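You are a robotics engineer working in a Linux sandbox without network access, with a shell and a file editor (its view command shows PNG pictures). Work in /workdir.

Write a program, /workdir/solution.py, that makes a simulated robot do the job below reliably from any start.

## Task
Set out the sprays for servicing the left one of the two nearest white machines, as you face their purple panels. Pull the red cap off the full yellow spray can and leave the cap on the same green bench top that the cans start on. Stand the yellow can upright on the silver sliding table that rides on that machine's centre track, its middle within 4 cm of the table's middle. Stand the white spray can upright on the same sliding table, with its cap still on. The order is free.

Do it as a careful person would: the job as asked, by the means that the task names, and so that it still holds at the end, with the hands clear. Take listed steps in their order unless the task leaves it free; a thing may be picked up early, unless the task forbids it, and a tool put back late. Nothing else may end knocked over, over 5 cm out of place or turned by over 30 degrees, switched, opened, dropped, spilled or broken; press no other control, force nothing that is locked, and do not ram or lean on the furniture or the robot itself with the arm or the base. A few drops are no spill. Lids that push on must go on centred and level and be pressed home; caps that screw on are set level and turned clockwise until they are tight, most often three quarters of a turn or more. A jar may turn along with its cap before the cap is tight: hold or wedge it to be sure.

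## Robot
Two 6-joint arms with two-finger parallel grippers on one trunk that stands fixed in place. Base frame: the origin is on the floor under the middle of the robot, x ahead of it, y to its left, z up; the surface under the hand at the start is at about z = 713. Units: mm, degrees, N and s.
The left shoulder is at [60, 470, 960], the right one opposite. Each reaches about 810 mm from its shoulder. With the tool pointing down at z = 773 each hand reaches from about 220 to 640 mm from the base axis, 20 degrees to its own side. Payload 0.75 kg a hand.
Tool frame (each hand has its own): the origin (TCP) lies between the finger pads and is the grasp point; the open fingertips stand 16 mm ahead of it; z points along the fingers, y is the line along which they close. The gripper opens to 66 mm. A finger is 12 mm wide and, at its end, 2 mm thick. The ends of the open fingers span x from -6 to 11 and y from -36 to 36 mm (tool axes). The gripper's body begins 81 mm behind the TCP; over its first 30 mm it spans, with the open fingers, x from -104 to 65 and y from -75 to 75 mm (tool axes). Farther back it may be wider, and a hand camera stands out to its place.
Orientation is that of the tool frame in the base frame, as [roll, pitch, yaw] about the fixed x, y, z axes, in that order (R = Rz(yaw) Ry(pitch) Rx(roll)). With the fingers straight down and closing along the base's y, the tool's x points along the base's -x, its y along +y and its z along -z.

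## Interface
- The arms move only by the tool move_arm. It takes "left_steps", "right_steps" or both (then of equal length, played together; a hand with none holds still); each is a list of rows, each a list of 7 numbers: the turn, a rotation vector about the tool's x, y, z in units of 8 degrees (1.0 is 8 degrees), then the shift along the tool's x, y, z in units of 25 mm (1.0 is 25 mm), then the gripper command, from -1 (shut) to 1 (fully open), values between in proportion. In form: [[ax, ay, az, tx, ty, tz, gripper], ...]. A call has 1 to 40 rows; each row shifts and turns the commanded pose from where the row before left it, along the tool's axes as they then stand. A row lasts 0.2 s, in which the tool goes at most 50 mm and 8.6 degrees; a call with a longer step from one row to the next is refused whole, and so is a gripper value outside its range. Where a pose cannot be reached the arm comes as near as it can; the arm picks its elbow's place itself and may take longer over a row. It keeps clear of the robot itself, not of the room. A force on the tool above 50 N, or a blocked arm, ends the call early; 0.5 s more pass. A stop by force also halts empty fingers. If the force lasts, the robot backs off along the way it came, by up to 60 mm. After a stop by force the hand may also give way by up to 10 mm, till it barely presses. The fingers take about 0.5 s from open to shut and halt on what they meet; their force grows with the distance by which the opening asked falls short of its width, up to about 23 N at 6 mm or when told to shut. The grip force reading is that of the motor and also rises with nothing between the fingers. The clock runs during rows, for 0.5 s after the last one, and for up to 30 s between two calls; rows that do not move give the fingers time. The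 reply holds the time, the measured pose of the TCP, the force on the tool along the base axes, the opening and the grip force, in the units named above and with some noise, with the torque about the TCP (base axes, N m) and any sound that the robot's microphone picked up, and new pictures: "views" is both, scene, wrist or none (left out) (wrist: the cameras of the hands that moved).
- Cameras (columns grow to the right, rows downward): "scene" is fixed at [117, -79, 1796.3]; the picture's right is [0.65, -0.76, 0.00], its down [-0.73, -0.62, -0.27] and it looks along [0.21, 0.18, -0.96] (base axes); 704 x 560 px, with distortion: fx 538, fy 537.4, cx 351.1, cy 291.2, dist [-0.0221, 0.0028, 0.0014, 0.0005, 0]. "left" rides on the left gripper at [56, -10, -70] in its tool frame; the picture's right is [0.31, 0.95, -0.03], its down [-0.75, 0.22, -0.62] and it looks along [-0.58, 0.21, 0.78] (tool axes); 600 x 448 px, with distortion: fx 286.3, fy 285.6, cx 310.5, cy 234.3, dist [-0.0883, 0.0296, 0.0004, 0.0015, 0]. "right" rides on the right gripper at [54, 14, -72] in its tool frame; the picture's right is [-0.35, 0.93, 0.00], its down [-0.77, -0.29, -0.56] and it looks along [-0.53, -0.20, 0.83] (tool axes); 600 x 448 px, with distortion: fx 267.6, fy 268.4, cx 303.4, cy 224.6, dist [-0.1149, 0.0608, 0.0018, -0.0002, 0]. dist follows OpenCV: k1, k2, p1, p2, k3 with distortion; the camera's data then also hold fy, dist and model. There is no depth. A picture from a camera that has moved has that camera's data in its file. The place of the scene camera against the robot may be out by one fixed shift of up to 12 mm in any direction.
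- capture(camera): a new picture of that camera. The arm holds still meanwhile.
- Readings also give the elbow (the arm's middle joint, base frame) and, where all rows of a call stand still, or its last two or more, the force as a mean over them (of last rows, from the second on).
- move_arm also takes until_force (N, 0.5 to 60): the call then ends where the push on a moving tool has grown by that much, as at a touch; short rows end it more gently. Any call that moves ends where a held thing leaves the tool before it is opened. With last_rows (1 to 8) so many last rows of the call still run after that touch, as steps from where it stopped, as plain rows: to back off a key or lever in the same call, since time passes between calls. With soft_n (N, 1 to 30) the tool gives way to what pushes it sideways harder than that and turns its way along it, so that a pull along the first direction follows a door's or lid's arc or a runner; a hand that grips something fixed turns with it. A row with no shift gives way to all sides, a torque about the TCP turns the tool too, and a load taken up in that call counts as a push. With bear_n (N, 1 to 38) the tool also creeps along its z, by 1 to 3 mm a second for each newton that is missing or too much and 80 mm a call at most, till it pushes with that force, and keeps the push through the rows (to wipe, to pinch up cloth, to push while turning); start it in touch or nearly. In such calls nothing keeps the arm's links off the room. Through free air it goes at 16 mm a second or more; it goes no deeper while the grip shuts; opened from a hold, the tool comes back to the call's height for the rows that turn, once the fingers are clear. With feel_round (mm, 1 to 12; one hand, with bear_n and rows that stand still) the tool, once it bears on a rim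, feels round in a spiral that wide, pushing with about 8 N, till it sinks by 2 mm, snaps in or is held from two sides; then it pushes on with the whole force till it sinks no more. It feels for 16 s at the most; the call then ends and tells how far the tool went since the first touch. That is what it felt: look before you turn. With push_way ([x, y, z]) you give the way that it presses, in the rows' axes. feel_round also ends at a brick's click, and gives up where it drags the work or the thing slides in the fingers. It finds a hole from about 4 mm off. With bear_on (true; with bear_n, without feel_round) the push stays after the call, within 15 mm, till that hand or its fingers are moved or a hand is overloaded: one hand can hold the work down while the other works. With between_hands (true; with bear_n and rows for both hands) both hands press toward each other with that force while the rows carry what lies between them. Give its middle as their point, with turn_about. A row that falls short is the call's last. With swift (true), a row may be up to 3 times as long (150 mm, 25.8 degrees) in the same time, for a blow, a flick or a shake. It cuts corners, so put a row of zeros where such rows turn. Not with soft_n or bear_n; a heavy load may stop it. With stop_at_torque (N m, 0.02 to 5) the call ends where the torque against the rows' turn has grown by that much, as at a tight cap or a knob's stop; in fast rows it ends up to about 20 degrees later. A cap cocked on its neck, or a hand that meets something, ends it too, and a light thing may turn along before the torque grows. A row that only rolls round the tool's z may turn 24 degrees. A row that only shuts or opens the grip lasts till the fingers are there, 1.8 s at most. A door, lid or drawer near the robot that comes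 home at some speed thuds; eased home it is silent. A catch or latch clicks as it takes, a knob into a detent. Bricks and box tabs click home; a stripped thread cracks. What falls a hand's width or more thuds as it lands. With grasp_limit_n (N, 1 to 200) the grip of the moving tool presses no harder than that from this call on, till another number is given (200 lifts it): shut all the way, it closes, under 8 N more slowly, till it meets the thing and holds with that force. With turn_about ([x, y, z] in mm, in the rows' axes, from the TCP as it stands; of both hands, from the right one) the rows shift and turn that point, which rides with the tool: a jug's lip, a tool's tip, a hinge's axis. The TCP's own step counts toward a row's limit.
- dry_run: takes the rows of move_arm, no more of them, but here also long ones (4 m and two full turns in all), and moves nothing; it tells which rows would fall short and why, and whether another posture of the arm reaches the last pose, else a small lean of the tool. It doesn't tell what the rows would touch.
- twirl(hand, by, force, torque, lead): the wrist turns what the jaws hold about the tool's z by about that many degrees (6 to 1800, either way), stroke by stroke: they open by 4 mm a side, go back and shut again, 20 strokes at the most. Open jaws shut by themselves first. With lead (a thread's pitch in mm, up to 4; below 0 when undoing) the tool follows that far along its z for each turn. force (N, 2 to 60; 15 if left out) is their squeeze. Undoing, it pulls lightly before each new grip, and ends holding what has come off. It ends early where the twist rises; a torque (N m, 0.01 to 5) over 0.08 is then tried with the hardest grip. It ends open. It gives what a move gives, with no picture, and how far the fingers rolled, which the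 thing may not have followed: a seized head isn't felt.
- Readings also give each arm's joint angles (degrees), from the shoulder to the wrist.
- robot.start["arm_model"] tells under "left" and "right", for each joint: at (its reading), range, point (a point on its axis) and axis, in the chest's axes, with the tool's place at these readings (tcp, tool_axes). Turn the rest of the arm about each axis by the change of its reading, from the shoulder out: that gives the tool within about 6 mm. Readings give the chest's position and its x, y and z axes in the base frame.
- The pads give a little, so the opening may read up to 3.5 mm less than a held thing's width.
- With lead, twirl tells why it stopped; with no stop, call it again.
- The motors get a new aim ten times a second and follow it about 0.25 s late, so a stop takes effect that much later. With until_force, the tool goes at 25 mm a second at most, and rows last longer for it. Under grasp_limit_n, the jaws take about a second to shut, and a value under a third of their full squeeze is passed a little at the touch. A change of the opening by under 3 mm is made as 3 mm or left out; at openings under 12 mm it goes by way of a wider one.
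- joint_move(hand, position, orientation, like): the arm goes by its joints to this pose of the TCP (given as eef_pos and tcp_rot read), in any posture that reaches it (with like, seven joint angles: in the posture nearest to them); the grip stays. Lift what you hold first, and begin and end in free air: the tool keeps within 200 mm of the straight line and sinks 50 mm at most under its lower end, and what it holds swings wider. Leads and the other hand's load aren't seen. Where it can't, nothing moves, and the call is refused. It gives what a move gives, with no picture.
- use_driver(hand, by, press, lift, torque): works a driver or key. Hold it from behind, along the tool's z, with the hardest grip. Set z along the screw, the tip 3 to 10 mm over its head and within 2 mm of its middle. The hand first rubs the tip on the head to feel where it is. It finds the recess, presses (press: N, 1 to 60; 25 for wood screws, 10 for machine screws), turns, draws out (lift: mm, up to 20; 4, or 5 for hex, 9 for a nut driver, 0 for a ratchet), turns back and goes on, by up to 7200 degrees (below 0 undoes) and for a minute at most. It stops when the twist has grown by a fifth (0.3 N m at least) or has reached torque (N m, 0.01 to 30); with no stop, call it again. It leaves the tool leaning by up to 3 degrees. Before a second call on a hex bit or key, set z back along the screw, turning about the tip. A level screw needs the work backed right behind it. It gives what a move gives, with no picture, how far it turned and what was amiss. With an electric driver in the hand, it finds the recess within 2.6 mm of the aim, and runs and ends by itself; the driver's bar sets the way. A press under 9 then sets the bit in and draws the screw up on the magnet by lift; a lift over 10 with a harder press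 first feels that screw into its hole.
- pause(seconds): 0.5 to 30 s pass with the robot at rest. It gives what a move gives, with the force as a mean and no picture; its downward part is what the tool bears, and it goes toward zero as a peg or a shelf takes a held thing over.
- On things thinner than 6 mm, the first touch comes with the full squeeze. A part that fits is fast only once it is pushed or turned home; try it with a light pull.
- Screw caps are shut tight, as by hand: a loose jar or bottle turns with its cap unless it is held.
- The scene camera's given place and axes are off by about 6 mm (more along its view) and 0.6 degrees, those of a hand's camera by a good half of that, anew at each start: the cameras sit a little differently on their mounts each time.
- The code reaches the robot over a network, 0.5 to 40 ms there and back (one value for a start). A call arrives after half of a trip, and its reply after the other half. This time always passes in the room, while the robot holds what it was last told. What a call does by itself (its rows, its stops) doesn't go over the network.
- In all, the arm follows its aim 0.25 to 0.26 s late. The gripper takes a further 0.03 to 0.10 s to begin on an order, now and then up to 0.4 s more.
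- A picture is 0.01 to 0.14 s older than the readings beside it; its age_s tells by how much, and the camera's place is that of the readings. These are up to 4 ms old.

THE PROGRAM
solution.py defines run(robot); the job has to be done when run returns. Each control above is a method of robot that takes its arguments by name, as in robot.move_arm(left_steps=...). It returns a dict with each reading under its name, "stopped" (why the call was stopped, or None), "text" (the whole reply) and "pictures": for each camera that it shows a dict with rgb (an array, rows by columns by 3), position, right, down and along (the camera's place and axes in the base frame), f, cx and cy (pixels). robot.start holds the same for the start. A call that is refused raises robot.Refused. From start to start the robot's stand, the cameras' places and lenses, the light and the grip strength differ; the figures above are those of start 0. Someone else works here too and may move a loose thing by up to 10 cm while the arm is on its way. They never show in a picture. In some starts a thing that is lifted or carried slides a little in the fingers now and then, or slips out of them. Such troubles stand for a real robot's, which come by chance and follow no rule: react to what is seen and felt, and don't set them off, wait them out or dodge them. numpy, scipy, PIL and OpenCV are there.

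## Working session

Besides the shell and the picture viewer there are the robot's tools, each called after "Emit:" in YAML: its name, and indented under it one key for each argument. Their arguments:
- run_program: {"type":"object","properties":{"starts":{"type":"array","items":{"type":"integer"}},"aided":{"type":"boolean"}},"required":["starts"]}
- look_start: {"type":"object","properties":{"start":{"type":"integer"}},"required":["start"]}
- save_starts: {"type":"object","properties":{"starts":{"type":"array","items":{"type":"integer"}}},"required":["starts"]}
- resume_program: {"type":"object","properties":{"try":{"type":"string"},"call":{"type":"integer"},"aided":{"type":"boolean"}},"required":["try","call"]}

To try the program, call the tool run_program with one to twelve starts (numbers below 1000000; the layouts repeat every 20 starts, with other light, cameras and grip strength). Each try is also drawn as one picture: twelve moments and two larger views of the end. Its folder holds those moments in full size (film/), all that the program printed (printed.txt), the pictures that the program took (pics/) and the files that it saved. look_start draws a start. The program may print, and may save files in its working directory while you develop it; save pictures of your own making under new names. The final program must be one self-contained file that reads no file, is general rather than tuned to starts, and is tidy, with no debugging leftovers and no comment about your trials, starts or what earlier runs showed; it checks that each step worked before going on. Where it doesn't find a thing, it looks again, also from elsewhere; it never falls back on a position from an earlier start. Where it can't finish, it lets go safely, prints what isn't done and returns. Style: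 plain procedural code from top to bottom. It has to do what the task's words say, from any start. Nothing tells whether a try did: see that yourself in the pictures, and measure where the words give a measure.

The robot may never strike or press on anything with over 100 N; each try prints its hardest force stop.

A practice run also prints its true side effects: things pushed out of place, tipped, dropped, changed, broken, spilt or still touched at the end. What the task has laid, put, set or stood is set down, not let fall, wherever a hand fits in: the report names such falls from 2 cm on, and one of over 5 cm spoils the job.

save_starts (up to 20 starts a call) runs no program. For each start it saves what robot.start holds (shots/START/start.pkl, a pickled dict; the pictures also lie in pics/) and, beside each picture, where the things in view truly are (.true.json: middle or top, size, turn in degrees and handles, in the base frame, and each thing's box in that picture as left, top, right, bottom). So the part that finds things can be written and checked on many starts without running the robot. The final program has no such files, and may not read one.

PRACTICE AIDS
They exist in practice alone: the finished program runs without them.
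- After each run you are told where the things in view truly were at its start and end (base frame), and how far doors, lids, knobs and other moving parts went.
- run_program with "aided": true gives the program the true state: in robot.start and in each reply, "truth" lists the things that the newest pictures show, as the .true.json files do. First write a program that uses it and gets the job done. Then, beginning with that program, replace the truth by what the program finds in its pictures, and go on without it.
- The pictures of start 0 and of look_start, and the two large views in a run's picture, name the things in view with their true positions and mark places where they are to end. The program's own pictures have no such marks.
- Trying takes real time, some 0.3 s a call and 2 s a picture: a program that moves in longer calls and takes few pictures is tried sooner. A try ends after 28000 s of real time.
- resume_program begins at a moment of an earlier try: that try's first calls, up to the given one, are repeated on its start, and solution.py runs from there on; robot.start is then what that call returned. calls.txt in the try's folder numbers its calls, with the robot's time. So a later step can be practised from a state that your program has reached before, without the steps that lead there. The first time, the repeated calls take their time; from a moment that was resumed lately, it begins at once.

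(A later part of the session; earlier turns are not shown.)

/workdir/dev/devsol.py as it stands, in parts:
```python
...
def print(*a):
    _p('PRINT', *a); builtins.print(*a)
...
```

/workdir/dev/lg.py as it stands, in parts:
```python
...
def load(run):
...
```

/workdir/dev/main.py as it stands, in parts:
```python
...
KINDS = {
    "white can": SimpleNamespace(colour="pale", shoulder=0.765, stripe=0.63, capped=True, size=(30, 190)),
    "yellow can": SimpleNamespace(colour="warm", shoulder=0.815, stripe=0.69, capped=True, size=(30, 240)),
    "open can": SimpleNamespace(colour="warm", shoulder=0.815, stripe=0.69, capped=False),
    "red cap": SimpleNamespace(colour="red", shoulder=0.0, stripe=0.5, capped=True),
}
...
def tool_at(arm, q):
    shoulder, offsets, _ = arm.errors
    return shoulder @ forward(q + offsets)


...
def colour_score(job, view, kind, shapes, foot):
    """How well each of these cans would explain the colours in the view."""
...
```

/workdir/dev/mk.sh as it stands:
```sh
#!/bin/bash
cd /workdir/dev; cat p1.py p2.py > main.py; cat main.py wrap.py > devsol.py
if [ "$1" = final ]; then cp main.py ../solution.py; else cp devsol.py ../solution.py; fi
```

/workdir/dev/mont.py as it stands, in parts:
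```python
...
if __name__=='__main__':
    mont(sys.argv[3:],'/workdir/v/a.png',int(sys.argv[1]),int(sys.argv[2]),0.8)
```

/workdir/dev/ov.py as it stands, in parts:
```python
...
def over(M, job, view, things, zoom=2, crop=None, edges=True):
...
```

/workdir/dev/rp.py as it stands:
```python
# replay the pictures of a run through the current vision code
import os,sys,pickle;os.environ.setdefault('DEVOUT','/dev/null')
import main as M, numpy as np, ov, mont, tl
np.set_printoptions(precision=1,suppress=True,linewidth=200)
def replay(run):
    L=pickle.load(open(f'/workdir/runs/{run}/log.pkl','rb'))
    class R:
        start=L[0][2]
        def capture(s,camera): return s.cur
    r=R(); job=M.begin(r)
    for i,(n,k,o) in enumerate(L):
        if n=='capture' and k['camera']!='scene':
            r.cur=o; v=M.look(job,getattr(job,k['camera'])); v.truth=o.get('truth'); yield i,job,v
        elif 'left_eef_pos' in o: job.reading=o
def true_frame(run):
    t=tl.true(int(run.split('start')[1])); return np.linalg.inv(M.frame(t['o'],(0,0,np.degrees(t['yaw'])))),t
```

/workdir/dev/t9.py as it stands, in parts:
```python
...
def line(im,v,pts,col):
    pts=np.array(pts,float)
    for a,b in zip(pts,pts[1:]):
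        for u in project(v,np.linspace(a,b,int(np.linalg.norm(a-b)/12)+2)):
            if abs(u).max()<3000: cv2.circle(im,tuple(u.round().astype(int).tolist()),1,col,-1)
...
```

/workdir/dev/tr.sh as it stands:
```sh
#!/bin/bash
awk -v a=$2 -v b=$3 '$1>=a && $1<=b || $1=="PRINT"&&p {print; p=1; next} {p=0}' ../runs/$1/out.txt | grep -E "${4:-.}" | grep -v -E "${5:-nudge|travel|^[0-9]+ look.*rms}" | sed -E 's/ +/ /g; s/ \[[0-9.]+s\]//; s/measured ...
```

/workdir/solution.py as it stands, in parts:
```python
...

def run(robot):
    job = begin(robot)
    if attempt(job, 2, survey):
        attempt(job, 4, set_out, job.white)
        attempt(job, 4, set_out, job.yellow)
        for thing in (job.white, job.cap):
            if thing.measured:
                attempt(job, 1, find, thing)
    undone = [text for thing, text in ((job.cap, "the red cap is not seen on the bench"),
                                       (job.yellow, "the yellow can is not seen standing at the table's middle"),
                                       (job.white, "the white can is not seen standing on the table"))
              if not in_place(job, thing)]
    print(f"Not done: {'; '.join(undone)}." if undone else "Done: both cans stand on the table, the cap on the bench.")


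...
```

```bash
cd /workdir/dev && ./tr.sh 016_start56 0 135 'detect|line_up|fit_can|TRUE close_on [fl]|plan_can|set_fing' | awk '/fit_can/{if($1==l)next; l=$1} {print}' | cut -c1-175; ./tr.sh 016_start56 175 222 'TRUE . *[a-z_]* lub|slide|dev|detect|line_up'; grep plan_can ../runs/016_start56/out.txt | head -3 | cut -c90-; cat ov.py | head -20
```

```text
15 fit_can -> ([-299.8 -21.7 31.1 196.2] 0.24 [1. 0.8 1. 0.9 1. 1. ])
15 detect -> True {name=white can shape=[-299.8 -21.7 31.1 196.2] foot=0.00  seen=True}
15 detect -> True {name=yellow can shape=[-317.6 -204.6 31.3 248.1] foot=0.00  seen=True}
27 plan_can -> ({level=104.06 depth=26.20 pitch=8 part=body azimuth=-35.00 lift_at=[-299.8 -21.7]} {xy=[ -0.4 138.5] foot=215.89 azimuth=-13
29 fit_can -> ([-297.1 -21.8 31.4 194.5] 0.47 [0.9])
29 detect -> True {name=white can shape=[-297.1 -21.8 31.4 194.5] foot=0.00  seen=True}
31 fit_can -> ([-294.9 -23. 31.9 192.6] 0.33 [0.9 0.7])
31 line_up -> True
56 set_fingers ( left 0.71) -> 56.00 q[ -73 36 112 142 57 -158] F[-1.1, -2.0, -4.0] gap 56.0
57 set_fingers ( left -1) -> 52.00 q[ -73 36 112 142 57 -158] F[0.3, -3.8, -0.3] gap 52.0
58 TRUE close_on flux cleaner can [-297.8 -21. 93. ] fwd/left/up [-29.5 -0.5 -9.2] tilt 0 gap 52.0
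79 set_fingers ( left 0.68) -> 55.10 q[ -36 26 78 111 22 -109] F[-1.0, 1.7, -1.0] gap 55.1
80 set_fingers ( left 1) -> 66.10 q[ -36 26 78 110 22 -108] F[-2.5, 1.2, -2.3] gap 66.1
95 fit_can -> ([ -2.5 139.4 31.6 193.5] 0.82 [0.7])
95 detect -> True {name=white can shape=[ -2.4 139.3 31.5 193.6] foot=215.89  seen=True}
96 plan_can -> ({level=156.19 depth=27.00 pitch=13 part=body azimuth=-90.00 lift_at=[-317.6 -44.6]} {xy=[-16.2 12.3] foot=215.67 azimuth=-27
98 fit_can -> ([-317.3 -203.4 31.2 247.6] 1.49 [1.])
98 detect -> True {name=yellow can shape=[-317.2 -203.2 31.2 247.7] foot=0.00  seen=True}
100 fit_can -> ([-316.7 -208.4 32. 244.8] 0.31 [1. 0.7])
100 line_up -> True
126 set_fingers ( left 0.70) -> 56.00 q[ -65 50 65 -103 30 118] F[0.6, -3.4, -4.7] gap 56.0
127 set_fingers ( left -1) -> 51.70 q[ -65 50 65 -103 30 118] F[3.7, -6.0, 0.3] gap 51.7
128 TRUE close_on lubricant can [-317. -203.2 118. ] fwd/left/up [-32. 0.4 -33.1] tilt 0 gap 51.7
134 fit_can -> ([-316.8 -204.6 30.8 247.6] 0.68 [1. 1.])
134 line_up -> True
178 TRUE devlook lubricant can [-316.7 -34.2 145. ] fwd/left/up [-37.5 1.3 -36.3] tilt 1 gap 50.8
179 dev slide -6 0.73
181 TRUE devlook lubricant can [-318.7 -31.2 384. ] fwd/left/up [-38.5 2.9 -36.5] tilt 1 gap 50.8
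182 dev slide -4 0.89
184 TRUE set_down lubricant can [-38.3 27.6 366. ] fwd/left/up [-43.2 2.5 -44.5] tilt 5 gap 49.9
185 dev 28.68 -1.48 (-19.30 21.80 -11.00)
186 dev 28.89 -1.06 (0.80 -2.20 3.20)
187 dev 24.60 -1.02 (-10.60 11.20 -5.30)
188 dev 20.57 -0.86 (3.80 -4.30 5.00)
189 dev 12.85 -1.05 (-11.80 13.40 -4.00)
190 dev 10.26 -0.70 (2.70 -4.60 4.60)
191 dev 5.67 -0.79 (-17.50 21.10 -7.40)
192 dev 5.64 -0.43 (-15.90 17.60 -3.90)
193 dev 5.74 -0.05 (1.30 -3.40 9.00)
194 dev 5.56 0.36 (4.70 -5.60 12.00)
195 dev 5.76 0.78 (2.20 -3.10 12.40)
196 dev 5.85 1.07 (-14.10 15.50 3.80)
214 detect -> True {name=open can shape=[-47.3 28.5 31.6 247.6] foot=215.67  seen=True}
219 detect -> False {name=open can shape=[-47.3 28.5 31.6 247.6] foot=215.67  seen=True}
219 line_up -> False
221 detect -> True {name=open can shape=[-47.4 28.1 31.7 247.6] foot=215.67  seen=True}
.8  -21.7]} {xy=[ -0.4 138.5] foot=215.89 azimuth=-13.25 exit_pitch=8})  [1.1s]
7.6  -44.6]} {xy=[-16.2  12.3] foot=215.67 azimuth=-27.95 exit_pitch=0})  [0.4s]
.3  28.5]} {xy=[-8.4  6.2] foot=215.65 azimuth=-32.98 exit_pitch=0})  [0.2s]
import numpy as np, cv2
def over(M, job, view, things, zoom=2, crop=None, edges=True):
    im=np.clip(view.image,0,255).astype(np.uint8)[...,::-1]
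    im=cv2.resize(im,None,fx=zoom,fy=zoom,interpolation=cv2.INTER_CUBIC)
    cam=M.camera_pose(view,job.calibration); allp=[]
    def dot(p,c): 
        if abs(p).max()<5000: cv2.circle(im,tuple(np.round(((p+.5)*zoom-.5)*16).astype(int)),20,c,-1,cv2.LINE_AA,4)
    for name,shape,foot,col in things:
        k=M.KINDS[name]; u,t=M.outline(k,np.array(shape,float),cam[:3,3]-(0,0,foot)); P=M.on_can(u,np.array(shape,float),foot)
        px=M.project(view.arm.lens,cam,P); allp.append(px)
        for p in px: dot(p,col)
        if edges and col==(255,0,0):
            e=M.find_edges(view,cam,P,t,k.colour,3)
            for p in e.pixels[e.found]: dot(p,(255,0,255))
    if crop:
        a=np.clip(np.vstack(allp),0,[600,448])*zoom; lo=np.maximum(a.min(0)-crop,0).astype(int); hi=(a.max(0)+crop).astype(int)
        im=im[lo[1]:hi[1],lo[0]:hi[0]]
    return im
```

```bash
cd /workdir/dev && grep -E '^15 fit_can' ../runs/016_start44/out.txt | tail -3; cat > t23.py <<'E'
import rp,ov,cv2,numpy as np
M=rp.M
for i,job,v in rp.replay('016_start44'):
    if i>=15: break
ims=[]
for v in job.views:
    m=ov.over(M,job,v,[('yellow can',(-306.7,-212.1,30.7,248),0,(255,0,0)),('yellow can',(-307,-212.5,30.4,265.5),0,(0,255,0))],2,30)
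    if m.size: k=300/max(m.shape[:2]); m=cv2.resize(m,None,fx=k,fy=k,interpolation=cv2.INTER_AREA); o=np.zeros((300,300,3),np.uint8); o[:m.shape[0],:m.shape[1]]=m; ims.append(o)
    print([M.colour_score(job,v,M.KINDS['yellow can'],np.array([[-307,-212.5,32,h]]),0)[0].round(2) for h in (225,240,255,265,271,286)])
ims+=[ims[0]*0]*6
cv2.imwrite('/workdir/v/a.png',np.vstack([np.hstack(ims[:3]),np.hstack(ims[3:6])]))
E
python t23.py
```

```text
15 fit_can  -> ([-306.7 -212.1   30.7  248. ] 0.36 [0.7 1.  0.7 0.5 0.8 1. ])  [0.0s]
15 fit_can  -> ([-306.8 -211.9   30.6  266.9] 0.26 [0.8 1.  0.9 0.6 1.  1. ])  [0.0s]
15 fit_can  -> ([-306.7 -212.1   30.7  247.1] 0.35 [0.7 1.  0.7 0.5 0.9 0.9])  [0.0s]
[np.float32(0.74), np.float32(0.75), np.float32(1.13), np.float32(1.22), np.float32(1.22), np.float32(0.28)]
[np.float32(-0.07), np.float32(-0.11), np.float32(0.28), np.float32(0.21), np.float32(0.14), np.float32(0.08)]
[np.float32(0.78), np.float32(0.79), np.float32(1.19), np.float32(1.27), np.float32(1.26), np.float32(0.35)]
[np.float32(0.51), np.float32(0.54), np.float32(0.97), np.float32(1.09), np.float32(1.08), np.float32(0.06)]
[np.float32(0.88), np.float32(0.89), np.float32(1.31), np.float32(1.36), np.float32(1.12), np.float32(0.3)]
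[np.float32(0.94), np.float32(0.66), np.float32(0.47), np.float32(0.33), np.float32(0.33), np.float32(0.28)]
```

```bash
cd /workdir/dev && cat > t24.py <<'E'
import rp,sys,pickle,numpy as np,lg
M=rp.M
for i,job,v in rp.replay(sys.argv[1]):
    if i>int(sys.argv[2]): break
L,out=lg.load(sys.argv[1])
for i,n,qc,q,d,F,o in out:
    if int(sys.argv[2])<=i<=int(sys.argv[3]):
        T=M.tool_at(getattr(job,n),q); print(i,n[0],T[:3,3],'p%.1f'%-np.degrees(np.arcsin(T[2,2])),q[1:3],(qc-q),o[n+'_finger_gap'],F)
E
python t24.py 016_start56 183 212
```

```text
183 l [ -1.5   4.7 410.6] p10.0 [36.  42.8] [-0.  -1.   0.8  2.1 -0.7 -2. ] 49.9 [ 1.8 -4.2  4.9]
185 l [  2.2   4.1 397.9] p11.2 [36.9 42.8] [-0.1 -1.5  0.7  1.7 -1.1 -1.8] 49.9 [-19.3  21.8 -11. ]
186 l [  2.6   4.1 398.1] p10.8 [36.8 43.1] [-0.  -1.1  0.5  0.6 -0.6 -0.7] 49.9 [ 0.8 -2.2  3.2]
187 l [  3.2   2.9 393.8] p11.3 [37.2 42.9] [-0.1 -1.   0.6  1.5 -0.9 -1.6] 49.9 [-10.6  11.2  -5.3]
188 l [  4.1   2.1 389.8] p11.4 [37.4 43.2] [-0.1 -0.9  0.3  1.  -0.5 -0.8] 49.9 [ 3.8 -4.3  5. ]
189 l [  5.6   1.3 382.1] p12.4 [38. 43.] [-0.1 -1.   0.5  1.5 -1.1 -1.7] 49.9 [-11.8  13.4  -4. ]
190 l [  6.4   1.3 379.5] p12.3 [38.1 43.5] [-0.1 -0.7  0.   0.6 -0.6 -0.5] 49.9 [ 2.7 -4.6  4.6]
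191 l [  7.6   0.2 374.9] p12.7 [38.6 43.3] [-0.1 -0.8  0.3  0.7 -0.7 -0.7] 49.9 [-17.5  21.1  -7.4]
192 l [  7.3  -0.7 374.9] p12.6 [38.6 43.3] [-0.1 -0.4  0.3  1.4 -0.4 -1.6] 49.9 [-15.9  17.6  -3.9]
193 l [  7.8  -0.7 375. ] p12.5 [38.6 43.3] [-0.1 -0.1  0.2  1.2 -0.2 -1.3] 49.9 [ 1.3 -3.4  9. ]
194 l [  8.1  -0.7 374.8] p12.2 [38.6 43.6] [-0.1  0.4 -0.   0.2  0.2 -0.4] 49.9 [ 4.7 -5.6 12. ]
195 l [  8.1  -0.8 375. ] p12.1 [38.6 43.6] [-0.2  0.8 -0.   0.6  0.4 -0.8] 49.9 [ 2.2 -3.1 12.4]
196 l [  8.5  -1.1 375.1] p12.0 [38.7 43.5] [-0.2  1.1  0.1  0.5  0.4 -0.7] 49.9 [-14.1  15.5   3.8]
197 l [  7.4  -2.6 374.4] p12.4 [38.8 43.1] [-0.1 -2.2 -0.   0.9 -0.5 -1.3] 49.9 [ 2.9 -3.9 -1.5]
198 l [  7.3  -2.7 374.5] p12.5 [38.8 43. ] [-0.1 -2.2  0.   1.3 -0.6 -1.5] 54.7 [ 4.7 -5.  -1.4]
199 l [  7.3  -2.8 374.3] p12.5 [38.9 43. ] [-0.1 -2.3  0.1  1.  -0.6 -1.1] 65.9 [ 3.9 -5.3 -1.4]
200 l [  6.7  -2.  383.2] p12.0 [39.  41.4] [-0.4 -0.2 -0.9  0.9 -0.1 -0.9] 65.9 [-18.9  22.2  -7.3]
201 l [  5.7  -3.8 390.6] p10.7 [39.  40.7] [-0.1 -1.5 -0.4  1.4 -1.  -1.4] 65.9 [-10.7  11.2  -7.6]
202 l [  6.5  -3.2 396.7] p9.5 [39.  40.5] [ 0.  -2.2  0.3  1.3 -1.1 -1.5] 65.9 [ 0.6 -1.1 -2.5]
203 l [  6.4  -4.8 403.3] p8.0 [39.1 39.9] [ 0.1 -2.4  0.2  1.6 -1.  -1.4] 65.9 [-2.6  1.3 -3.9]
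204 l [  6.6  -4.4 408.7] p6.7 [38.9 40.1] [ 0.1 -3.2 -0.2  1.3 -0.7 -1.5] 65.9 [ 6.1 -5.9 -4. ]
205 l [  6.2  -3.9 423.5] p4.6 [39.  38.5] [ 0.  -1.9  0.3  1.8 -0.6 -1.8] 65.9 [ 2.6 -4.3  0.2]
206 l [  6.8  -3.6 426.9] p3.6 [39.1 38.4] [ 0.  -2.   0.8  1.5 -0.5 -1.4] 65.9 [ 4.1 -7.4  2.7]
207 l [  6.8  -3.2 431.6] p2.7 [39.  38.2] [-0.  -1.5 -0.5  1.9 -0.5 -1.9] 65.9 [-9.2 11.  -5.7]
208 l [  7.4  -3.5 439.7] p1.2 [39.5 36.7] [-0.1 -0.6  0.1  2.3 -0.5 -2.1] 65.9 [-8.4  9.5  1. ]
209 l [  7.3  -3.2 444.3] p-0.0 [39.4 36.8] [-0.1 -1.9 -0.7  0.9 -0.2 -0.7] 65.9 [ 4.7 -7.  -0.3]
210 l [-82.1  47.7 476.5] p-0.3 [13.7 72.5] [-0.5 -2.6  0.6  1.5  0.5 -1.4] 65.9 [ 14.  -13.3   2.6]
211 r [-323.2 -503.4  441. ] p75.4 [-27.6  84.3] [ 0.  -0.6  0.  -0.  -0.2  0.1] 66.1 [2.5 1.1 0.9]
212 l [-332.   432.3  443.8] p70.0 [-27.2  84.4] [ 0.2 -1.4  0.7 -0.1 -0.4 -0.1] 65.9 [ 6.2 -1.4  5.3]
```

```bash
cd /workdir/dev && python - <<'E'
import pickle
L=pickle.load(open('/workdir/runs/016_start56/log.pkl','rb'))
calls=[(i,L[i][1]) for i in range(192,211)]
open('../solution.py','w').write('CALLS='+repr(calls)+'''
def run(robot):
    for i,k in CALLS:
        o=robot.move_arm(**k)
        if i in (192,196,197,199,202,205,209,210):
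            p=robot.capture(camera="right")
            print(i,o["left_eef_pos"],[(t["centre"],t["tilt"]) for t in p["truth"] if "lubr" in t["name"]])
''')
E
sed -n '190,193p' ../runs/016_start56/calls.txt | cut -c1-120
```

```text
190 283.9 s move_arm
191 284.6 s move_arm
192 285.4 s move_arm
193 286.1 s move_arm
```

Emit:
resume_program:
  try: "016_start56"
  call: 191
  aided: true

```text
start 56: the program ran to its end; ended at 303 s after 27 calls; force stops 0; side effects: none; picture: runs/017_start56/film.png
truly, at the start (base frame, mm): lubricant can middle [295.0, -169.0, 906.0], turned -87.0 degrees; first finished robot table middle [614.0, 31.0, 990.0], slid to 0.0 (shut 0.0, open 306.0); flux cleaner can middle [316.0, 13.0, 881.0], turned -167.0 degrees; can cap middle [295.0, -169.0, 1011.0], turned -87.0 degrees; first finished robot emergency stop middle [433.0, 250.0, 937.0], slid to 0.0 (shut 0.0, open 8.0); first finished robot start button middle [409.0, 250.0, 875.0], slid to -0.0 (shut 0.0, open 4.0); second finished robot emergency stop middle [398.0, -764.0, 937.0], slid to 0.0 (shut 0.0, open 8.0); second finished robot start button middle [374.0, -764.0, 875.0], slid to -0.0 (shut 0.0, open 4.0); iron heater unit middle [608.0, -393.0, 872.0], turned 4.0 degrees
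truly, at the end (base frame, mm): lubricant can middle [566.0, 59.0, 1118.0], turned -19.0 degrees; first finished robot table middle [614.0, 31.0, 990.0], slid to 0.0 (shut 0.0, open 306.0); flux cleaner can middle [613.0, 170.0, 1092.0], turned -145.0 degrees; can cap middle [613.0, 170.0, 1171.0], turned -145.0 degrees; first finished robot emergency stop middle [433.0, 250.0, 937.0], slid to 0.0 (shut 0.0, open 8.0); first finished robot tool slide middle [906.0, 206.0, 1292.0], slid to 0.0 (shut 0.0, open 74.0); first finished robot start button middle [409.0, 250.0, 875.0], slid to -0.0 (shut 0.0, open 4.0)
truly, parts that move: first finished robot table slides from 0 (shut) to 306 (open) mm: 0 at the start, 0 to 0 on the way, 0 at the end; first finished robot emergency stop slides from 0 (shut) to 8 (open) mm: 0 at the start, 0 to 0 on the way, 0 at the end; first finished robot start button slides from 0 (shut) to 4 (open) mm: -0 at the start, -0 to -0 on the way, -0 at the end; second finished robot emergency stop slides from 0 (shut) to 8 (open) mm: 0 at the start, 0 to 0 on the way, 0 at the end; second finished robot start button slides from 0 (shut) to 4 (open) mm: -0 at the start, -0 to -0 on the way, -0 at the end; first finished robot tool slide slides from 0 (shut) to 74 (open) mm: 0 at the start, 0 to 0 on the way, 0 at the end
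192 [617.3, 13.6, 1155.3] [([582.0, 54.0, 1121.0], 8)]
196 [618.6, 13.5, 1155.5] [([583.0, 54.0, 1121.0], 9)]
197 [617.0, 11.6, 1154.7] [([582.0, 53.0, 1121.0], 8)]
199 [617.8, 12.1, 1155.9] [([582.0, 53.0, 1121.0], 8)]
202 [616.2, 10.4, 1176.8] [([579.0, 53.0, 1120.0], 7)]
205 [615.9, 9.7, 1201.5] [([579.0, 56.0, 1120.0], 6)]
209 [617.1, 9.2, 1223.7] [([582.0, 57.0, 1120.0], 8)]
210 [528.4, 61.7, 1261.2] [([566.0, 59.0, 1118.0], 0)]
```

```bash
cd /workdir/dev && ./mk.sh && python - <<'E'
import pickle
L=pickle.load(open('/workdir/runs/016_start56/log.pkl','rb'))
print([t for t in L[184][2]['truth'] if 'lubr' in t['name']])
E
cat > t25.py <<'E'
# pose of the can in the (read) tool frame through the carry
import rp,sys,pickle,glob,re,numpy as np
M=rp.M
from scipy.spatial.transform import Rotation as Ro
for d in sorted(glob.glob(f'/workdir/runs/{sys.argv[1]}_*'),key=lambda x:int(x.split('start')[1])):
    L=pickle.load(open(d+'/log.pkl','rb')); line={}
    for l in open(d+'/out.txt'):
        m=re.match(r'(\d+) TRUE (\w+) (flux cleaner can|lubricant can) \[(.*?)\] fwd/left/up \[(.*?)\] tilt (\d+) gap (\S+)',l)
        if m and 'left' in L[int(m[1])][2]['pictures']:
            i=int(m[1]); r=[o for n,k,o in L[:i] if 'left_eef_pos' in o][-1]
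            t=[t for t in L[i][2]['truth'] if t['name']==m[3]][0]
            R=Ro.from_euler('xyz',r['left_tcp_rot'],degrees=True).as_matrix(); a=R.T@np.array(t['up'] if 'up' in t else t['axis'])
            v=np.r_[np.array(m[5].split(),float)[[0,2]],np.degrees(np.arctan2(-a[2],-a[0]))]
            if m[2]=='close_on': ref=v; line[m[3]]=line.get(m[3],'')+f"{m[3][:4]} p{v[2]:.0f}"
            else: line[m[3]]+=' (%d %d %d)'%tuple((v-ref).round())
    print(d.split('start')[1],' | '.join(line.values()))
E
python t25.py '01[346]'
```

```text
[{'name': 'lubricant can', 'centre': [576.0, 59.0, 1154.0], 'size': [62.0, 62.0, 237.0], 'yaw': -24.0, 'tilt': 5, 'foot_top_z': [1033.0, 1275.0]}]Traceback (most recent call last):
  File "/workdir/dev/t25.py", line 12, in <module>
    R=Ro.from_euler('xyz',r['left_tcp_rot'],degrees=True).as_matrix(); a=R.T@np.array(t['up'] if 'up' in t else t['axis'])
                                                                                                                ~^^^^^^^^
KeyError: 'axis'
```

```bash
cd /workdir/dev && cat > ih.py <<'E'
# pose of the can in the hand through the carry
import sys,glob,re,numpy as np
for d in sorted(glob.glob(f'/workdir/runs/{sys.argv[1]}_*'),key=lambda x:int(x.split('start')[1])):
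    s='';p=0
    for l in open(d+'/out.txt'):
        m=re.search(r'plan_ca(.).*?pitch=(\d+)',l)
        if m: p=m[2] if m[1]=='n' else None
        m=re.search(r'dev slide (\S+) (\S+)',l)
        if m: s+=f'<{m[1]}>' if float(m[2])>.25 else '<?>'
        m=re.match(r'(\d+) TRUE (\w+) (flux cleaner can|lubricant can) \[(.*?)\] fwd/left/up \[(.*?)\] tilt (\d+) gap (\S+)',l)
        if m:
            v=np.array(m[5].split(),float)[[0,2]]
            if m[2]=='close_on':
                if p: ref=v; s+=f" | {m[3][:4]} p{p} d{-v[0]:.0f}"
            else: s+=' (%d %d t%s)'%(*(v-ref).round(),m[6])
    print(d.split('start')[1],s)
E
python ih.py '01[346]'
```

```text
2  | flux p18 d18 (-1 0 t0) (0 -1 t1) (2 -1 t4) | lubr p13 d19 (-1 0 t1) (0 0 t1) (2 -1 t4)
3  | flux p8 d28 (0 0 t1) (0 -1 t2) (1 -2 t3) | lubr p13 d29 (-1 0 t0) (0 0 t1) (0 -1 t2)
4  | flux p13 d20 (0 -1 t1) (0 -2 t1) (5 -2 t3) | lubr p8 d22 (0 0 t1) (0 0 t1) (5 -1 t3)
6  | flux p13 d28 (0 0 t1) (0 -1 t1) (4 -2 t2) | lubr p8 d29 (1 1 t1) (1 0 t1) (6 0 t3)
7  | flux p23 d16 (-1 -1 t1) (0 -2 t1) (1 -2 t4) | lubr p23 d15 (1 -1 t1) (0 -1 t1) (1 -2 t4)
8  | flux p13 d17 (0 0 t0) (1 0 t1) (2 -1 t3) | lubr p13 d15 (0 0 t0) (0 0 t1) (2 -1 t3)
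9  | flux p23 d15 (0 0 t1) (0 0 t2) (1 -1 t5) | lubr p18 d16 (0 0 t1) (1 0 t1) (2 -1 t3)
10  | flux p8 d16 (0 0 t1) (0 0 t1) (3 -1 t4) | lubr p13 d18 (-1 0 t1) (-1 -1 t1) (2 0 t3)
11  | flux p8 d16 (0 0 t0) (0 -1 t1) (1 -5 t5) | lubr p13 d16 (-1 1 t1) (-1 1 t1) (1 -1 t4)
12  | flux p23 d18 (0 0 t0) (-1 -2 t1) (2 -2 t3) | lubr p13 d17 (2 -20 t1) (2 -21 t1) (7 -22 t3)
13  | flux p8 d21 (0 0 t0) (2 0 t1) (4 0 t3) | lubr p13 d20 (0 0 t1) (0 0 t1) (3 0 t3)
14  | flux p8 d16 (0 0 t1) (1 0 t1) (2 0 t3) | lubr p13 d16 (0 0 t1) (1 -1 t1) (2 -2 t2)
15  | flux p13 d15 (0 0 t1) (0 0 t2) (-1 -2 t4) | lubr p8 d14 (0 1 t1) (0 0 t1) (1 -1 t4)
40  | flux p23 d15 (0 0 t1)<-4> (-1 -1 t2)<-3> (0 0 t4) | lubr p18 d15 (-1 0 t1)<-3> (-1 0 t1)<-2> (1 -2 t3)
41  | flux p8 d16 (0 -1 t1)<0> (0 0 t1)<-3> (1 -2 t3) | lubr p8 d20 (0 0 t1)<-3> (1 0 t2)<-4> (2 -1 t2)
42  | flux p23 d18 (0 0 t1)<?> (-2 -3 t1)<?> (-2 -4 t4) | lubr p13 d18 (-1 0 t1)<-2> (-2 -1 t1)<-4> (-5 -5 t5)
43  | flux p8 d26 (0 0 t1)<-5> (0 -1 t2)<-6> (1 -2 t3) | lubr p13 d26 (0 -1 t2)<-4> (0 -1 t2)<-5> (2 -1 t3)
44  | flux p8 d18 (0 -1 t1)<0> (1 -2 t2)<-4> (-4 -6 t5) | lubr p13 d44 | lubr p13 d44 | lubr p13 d43 | lubr p13 d38 (8 -32 t0)<20> (7 -33 t1)<1>
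45  | flux p8 d26 (0 0 t1)<0> (1 0 t1)<-2> (0 -3 t3) | lubr p8 d26 (-1 1 t0)<-3> (0 0 t1)<-3> (-4 -6 t6)
51  | flux p13 d16 (-2 -26 t0)<19> (-2 -27 t0)<1> (-1 -27 t0)<3> (1 -28 t3) | lubr p8 d16 (0 1 t1)<-3> (0 0 t2)<-7> (2 0 t5)
53  | flux p8 d17 (1 -26 t0)<?> (2 -26 t1)<?> (3 -27 t3) | lubr p13 d18 (0 0 t1)<-4> (0 0 t0)<-4> (2 -1 t4)
56  | flux p8 d30 (0 -1 t1)<-6> (1 -1 t2)<-9> (0 -6 t3) | lubr p13 d32 (-6 -3 t1)<-6> (-6 -3 t1)<-4> (-11 -11 t5)
57  | flux p23 d16 (0 -1 t2)<-4> (-1 -1 t2)<-5> (0 -2 t5) | lubr p13 d18 (0 0 t0)<-2> (0 0 t1)<-4> (2 -1 t2)
58  | flux p8 d28 (0 1 t0)<2> (-2 -3 t1)<?> (-1 -5 t4) | lubr p13 d28 (4 0 t8)<-8> (2 0 t4)<-3> (3 -2 t6)
59  | flux p18 d17 (0 -1 t1)<-6> (1 -57 t1)<53> (1 -58 t1)<-1> (4 -57 t4) | lubr p13 d18 (0 -1 t1)<-1> (1 -1 t2)<-1> (1 -3 t6)
```

```bash
cd /workdir/dev && python - <<'E'
import glob,re,numpy as np
for d in sorted(glob.glob('/workdir/runs/01[346]_*'),key=lambda x:int(x.split('start')[1])):
    s='';b=None
    for l in open(d+'/out.txt'):
        m=re.match(r'(\d+) TRUE (\w+) (flux cleaner can|can cap) \[(.*?)\] fwd/left/up \[(.*?)\]',l)
        if m:
            v=np.array(m[5].split(),float)
            if 'flux' in m[3]: b=(m[1],v)
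            elif b and b[0]==m[1]: u=v-b[1]; s+=' (%+.0f %+.0f)'%tuple(np.degrees(u[:2]/u[2]))
    print(d.split('start')[1],s,end='  ;')
E
echo; python t24.py 016_start56 176 183; python t24.py 016_start45 178 200 | head -12;  python t24.py 016_start58 185 200 | head -12
```

```text
2  (+0 +0) (+1 -0) (-1 -1) (-2 -2)  ;3  (+0 +0) (-0 -1) (-1 -2) (-3 -1)  ;4  (+0 +0) (+0 -1) (-1 -1) (-2 -2)  ;6  (+0 +0) (+1 -0) (+1 -1) (-2 -1)  ;7  (+0 +0) (+0 +0) (-1 -1) (-3 -3)  ;8  (+0 +0) (+0 +0) (-0 -1) (-3 -1)  ;9  (+0 +0) (-0 -1) (-1 -2) (-3 -3)  ;10  (+0 +0) (+0 +0) (-0 -1) (-3 -1)  ;11  (+0 +0) (+0 +0) (-1 -1) (-6 -1)  ;12  (+0 +0) (+0 +0) (-1 -1) (-3 -1)  ;13  (+0 +0) (+0 +0) (-1 -1) (-3 -1)  ;14  (+0 +0) (-0 +1) (+0 +2) (-2 +1)  ;15  (+0 +0) (-0 -1) (-1 -2) (-3 -2)  ;40  (+0 +0) (+0 -1) (-1 -2) (-3 -3)  ;41  (+0 +0) (+0 +0) (-0 -1) (-3 -1)  ;42  (+0 +0) (+1 -0) (-0 +1) (-3 +1)  ;43  (+0 +0) (-0 +1) (-1 +2) (-3 +1)  ;44  (+0 +0) (-0 +1) (-0 +2) (-5 +1)  ;45  (+0 +0) (+0 +0) (-1 +1) (-3 +1)  ;51  (+0 +0) (+1 -0) (+1 -0) (+0 +0) (-3 -1)  ;53  (+0 +0) (+0 +0) (-1 +0) (-2 +1)  ;56  (+0 +0) (-1 +1) (-1 +2) (-3 +2)  ;57  (+0 +0) (-2 -1) (-2 -1) (-4 -3)  ;58  (+0 +0) (+1 -0) (-1 +1) (-4 +2)  ;59  (+0 +0) (-1 -1) (+0 -1) (+1 -1) (-4 -1)  ;
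176 r [-461.8 -304.4  544.9] p56.7 [-24.5  61.6] [ 0.7 -0.5 -0.9 -0.6  0.1  0.4] 66.1 [ 1.  -0.1 -9.7]
177 l [-317.7  -71.8  181.1] p12.4 [ 24.3 108. ] [ 0.  -2.7 -0.4  0.1  0.3 -0.1] 50.8 [  8.3 -15.4 -10.6]
180 l [-321.6  -69.8  420.2] p11.9 [ 7.5 83.5] [-0.1 -2.6 -1.1 -0.1 -0.2 -0.2] 50.8 [  0.7  -1.1 -10.7]
183 l [ -1.4   4.5 410.3] p10.0 [36.  42.8] [-0.  -1.   0.8  2.1 -0.7 -2. ] 49.9 [ 1.8 -4.2  4.9]
178 r [-302.4 -293.    59.7] p44.1 [ 10.1 138.1] [-0.2 -1.5 -0.7  0.2  0.5 -0.5] 65.9 [ -0.9   0.2 -11.6]
179 r [-302.5 -293.    64.2] p44.1 [  9.2 138. ] [-0.3 -1.6 -0.6  0.3  0.5 -0.5] 65.9 [ -1.9   1.  -10.4]
180 r [-302.3 -294.1   69. ] p44.1 [  8.2 137.9] [-0.1 -1.6 -0.7  0.4  0.5 -0.4] 65.9 [ -1.2   1.7 -10.7]
181 r [-302.1 -293.8   74.7] p43.9 [  7.2 137.7] [ 0.1 -1.6 -0.9  0.2  0.2 -0.2] 65.9 [ -0.2   0.8 -11.5]
182 r [-300.2 -406.3  102.6] p44.1 [ -1.2 141. ] [-0.6 -1.7 -0.2  0.2  0.6 -0.7] 65.9 [  3.6   2.1 -10.6]
183 r [-476.1 -337.6  529.5] p32.1 [-43.5  89.5] [ 1.9 -0.8 -0.4 -1.7 -0.3  1.3] 65.9 [4.5 1.6 1.3]
184 l [-305.6 -103.6  189.5] p8.4 [ 25.3 105.3] [ 0.  -3.7  0.   0.   0.1 -0.2] 57.0 [ 12.3 -15.  -11.8]
187 l [-305.  -103.3  430.4] p7.9 [ 9.9 79.3] [-0.2 -2.7 -1.8  0.3  0.1 -1.2] 57.0 [ -2.4   2.6 -14.8]
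190 l [ -2.1   7.7 425.2] p5.1 [33.5 45.4] [-0.1 -0.9 -0.9 -0.   0.   0.4] 55.6 [ 3.5 -4.2  3.9]
192 l [  0.1   6.3 419.3] p5.4 [34.  45.4] [-0.2 -1.1 -1.  -0.1  0.4  0.2] 55.6 [-1.8  0.4 -1. ]
193 l [  2.1   5.1 409.8] p6.5 [34.6 45.5] [-0.1 -1.3 -1.1  0.1 -0.1  0. ] 55.6 [-17.4  17.  -11.4]
194 l [  2.5   5.1 409.9] p6.2 [34.7 45.6] [-0.1 -0.9 -1.1 -0.6  0.2  1. ] 55.6 [ 4.5 -5.1  4.3]
187 l [-313.2 -123.2  425.2] p13.5 [10.5 73. ] [-0.  -1.4 -0.5 -0.9 -0.3  0.2] 60.0 [-13.2  16.1 -16.1]
190 l [  0.6   4.  412.1] p11.4 [28.7 49.1] [ 0.1 -5.6  0.5  1.4 -1.  -1.1] 60.0 [ 23.4 -22.7  -0.4]
192 l [  1.4   5.4 412.3] p11.3 [28.7 49.1] [ 0.2 -5.2  0.5  0.1 -1.2 -0.3] 60.0 [ 29.5 -27.9   5.3]
193 l [  1.3   4.5 410.1] p11.4 [28.7 49.5] [ 0.2 -4.8  0.1  0.2 -0.8 -0.4] 60.0 [ 14.3 -14.7  -5.3]
194 l [  2.    5.6 410.6] p11.3 [28.7 49.4] [ 0.1 -4.4  0.2 -0.4 -0.9  0.3] 60.0 [ 22.5 -22.5   4. ]
195 l [  1.1   4.4 409.8] p11.5 [28.7 49.5] [ 0.2 -4.   0.1  0.4 -0.9 -0.2] 60.0 [ 14.1 -13.9  -2.3]
196 l [  2.    5.3 408.2] p11.6 [28.7 49.7] [ 0.1 -3.6 -0.1 -0.1 -0.9  0. ] 60.0 [ 20.3 -18.4   3.4]
197 l [  1.7   4.4 406.2] p11.7 [28.7 50. ] [ 0.1 -3.2 -0.4  0.1 -0.6  0.1] 60.0 [ 16.3 -18.5   3.6]
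198 l [  1.8   4.6 405.6] p11.9 [28.7 50. ] [ 0.1 -2.8 -0.3  0.1 -0.8  0.1] 60.0 [ 8.9 -7.5 -2.5]
199 l [  1.7   4.6 404.9] p12.1 [28.7 50. ] [ 0.  -2.3 -0.4  1.2 -0.8 -1. ] 60.0 [  8.3 -10.3   0.6]
200 l [  2.1   5.1 405. ] p12.0 [28.6 50.1] [-0.  -1.9 -0.5  0.9 -0.7 -0.6] 60.0 [-2.5  3.  -4.8]
```

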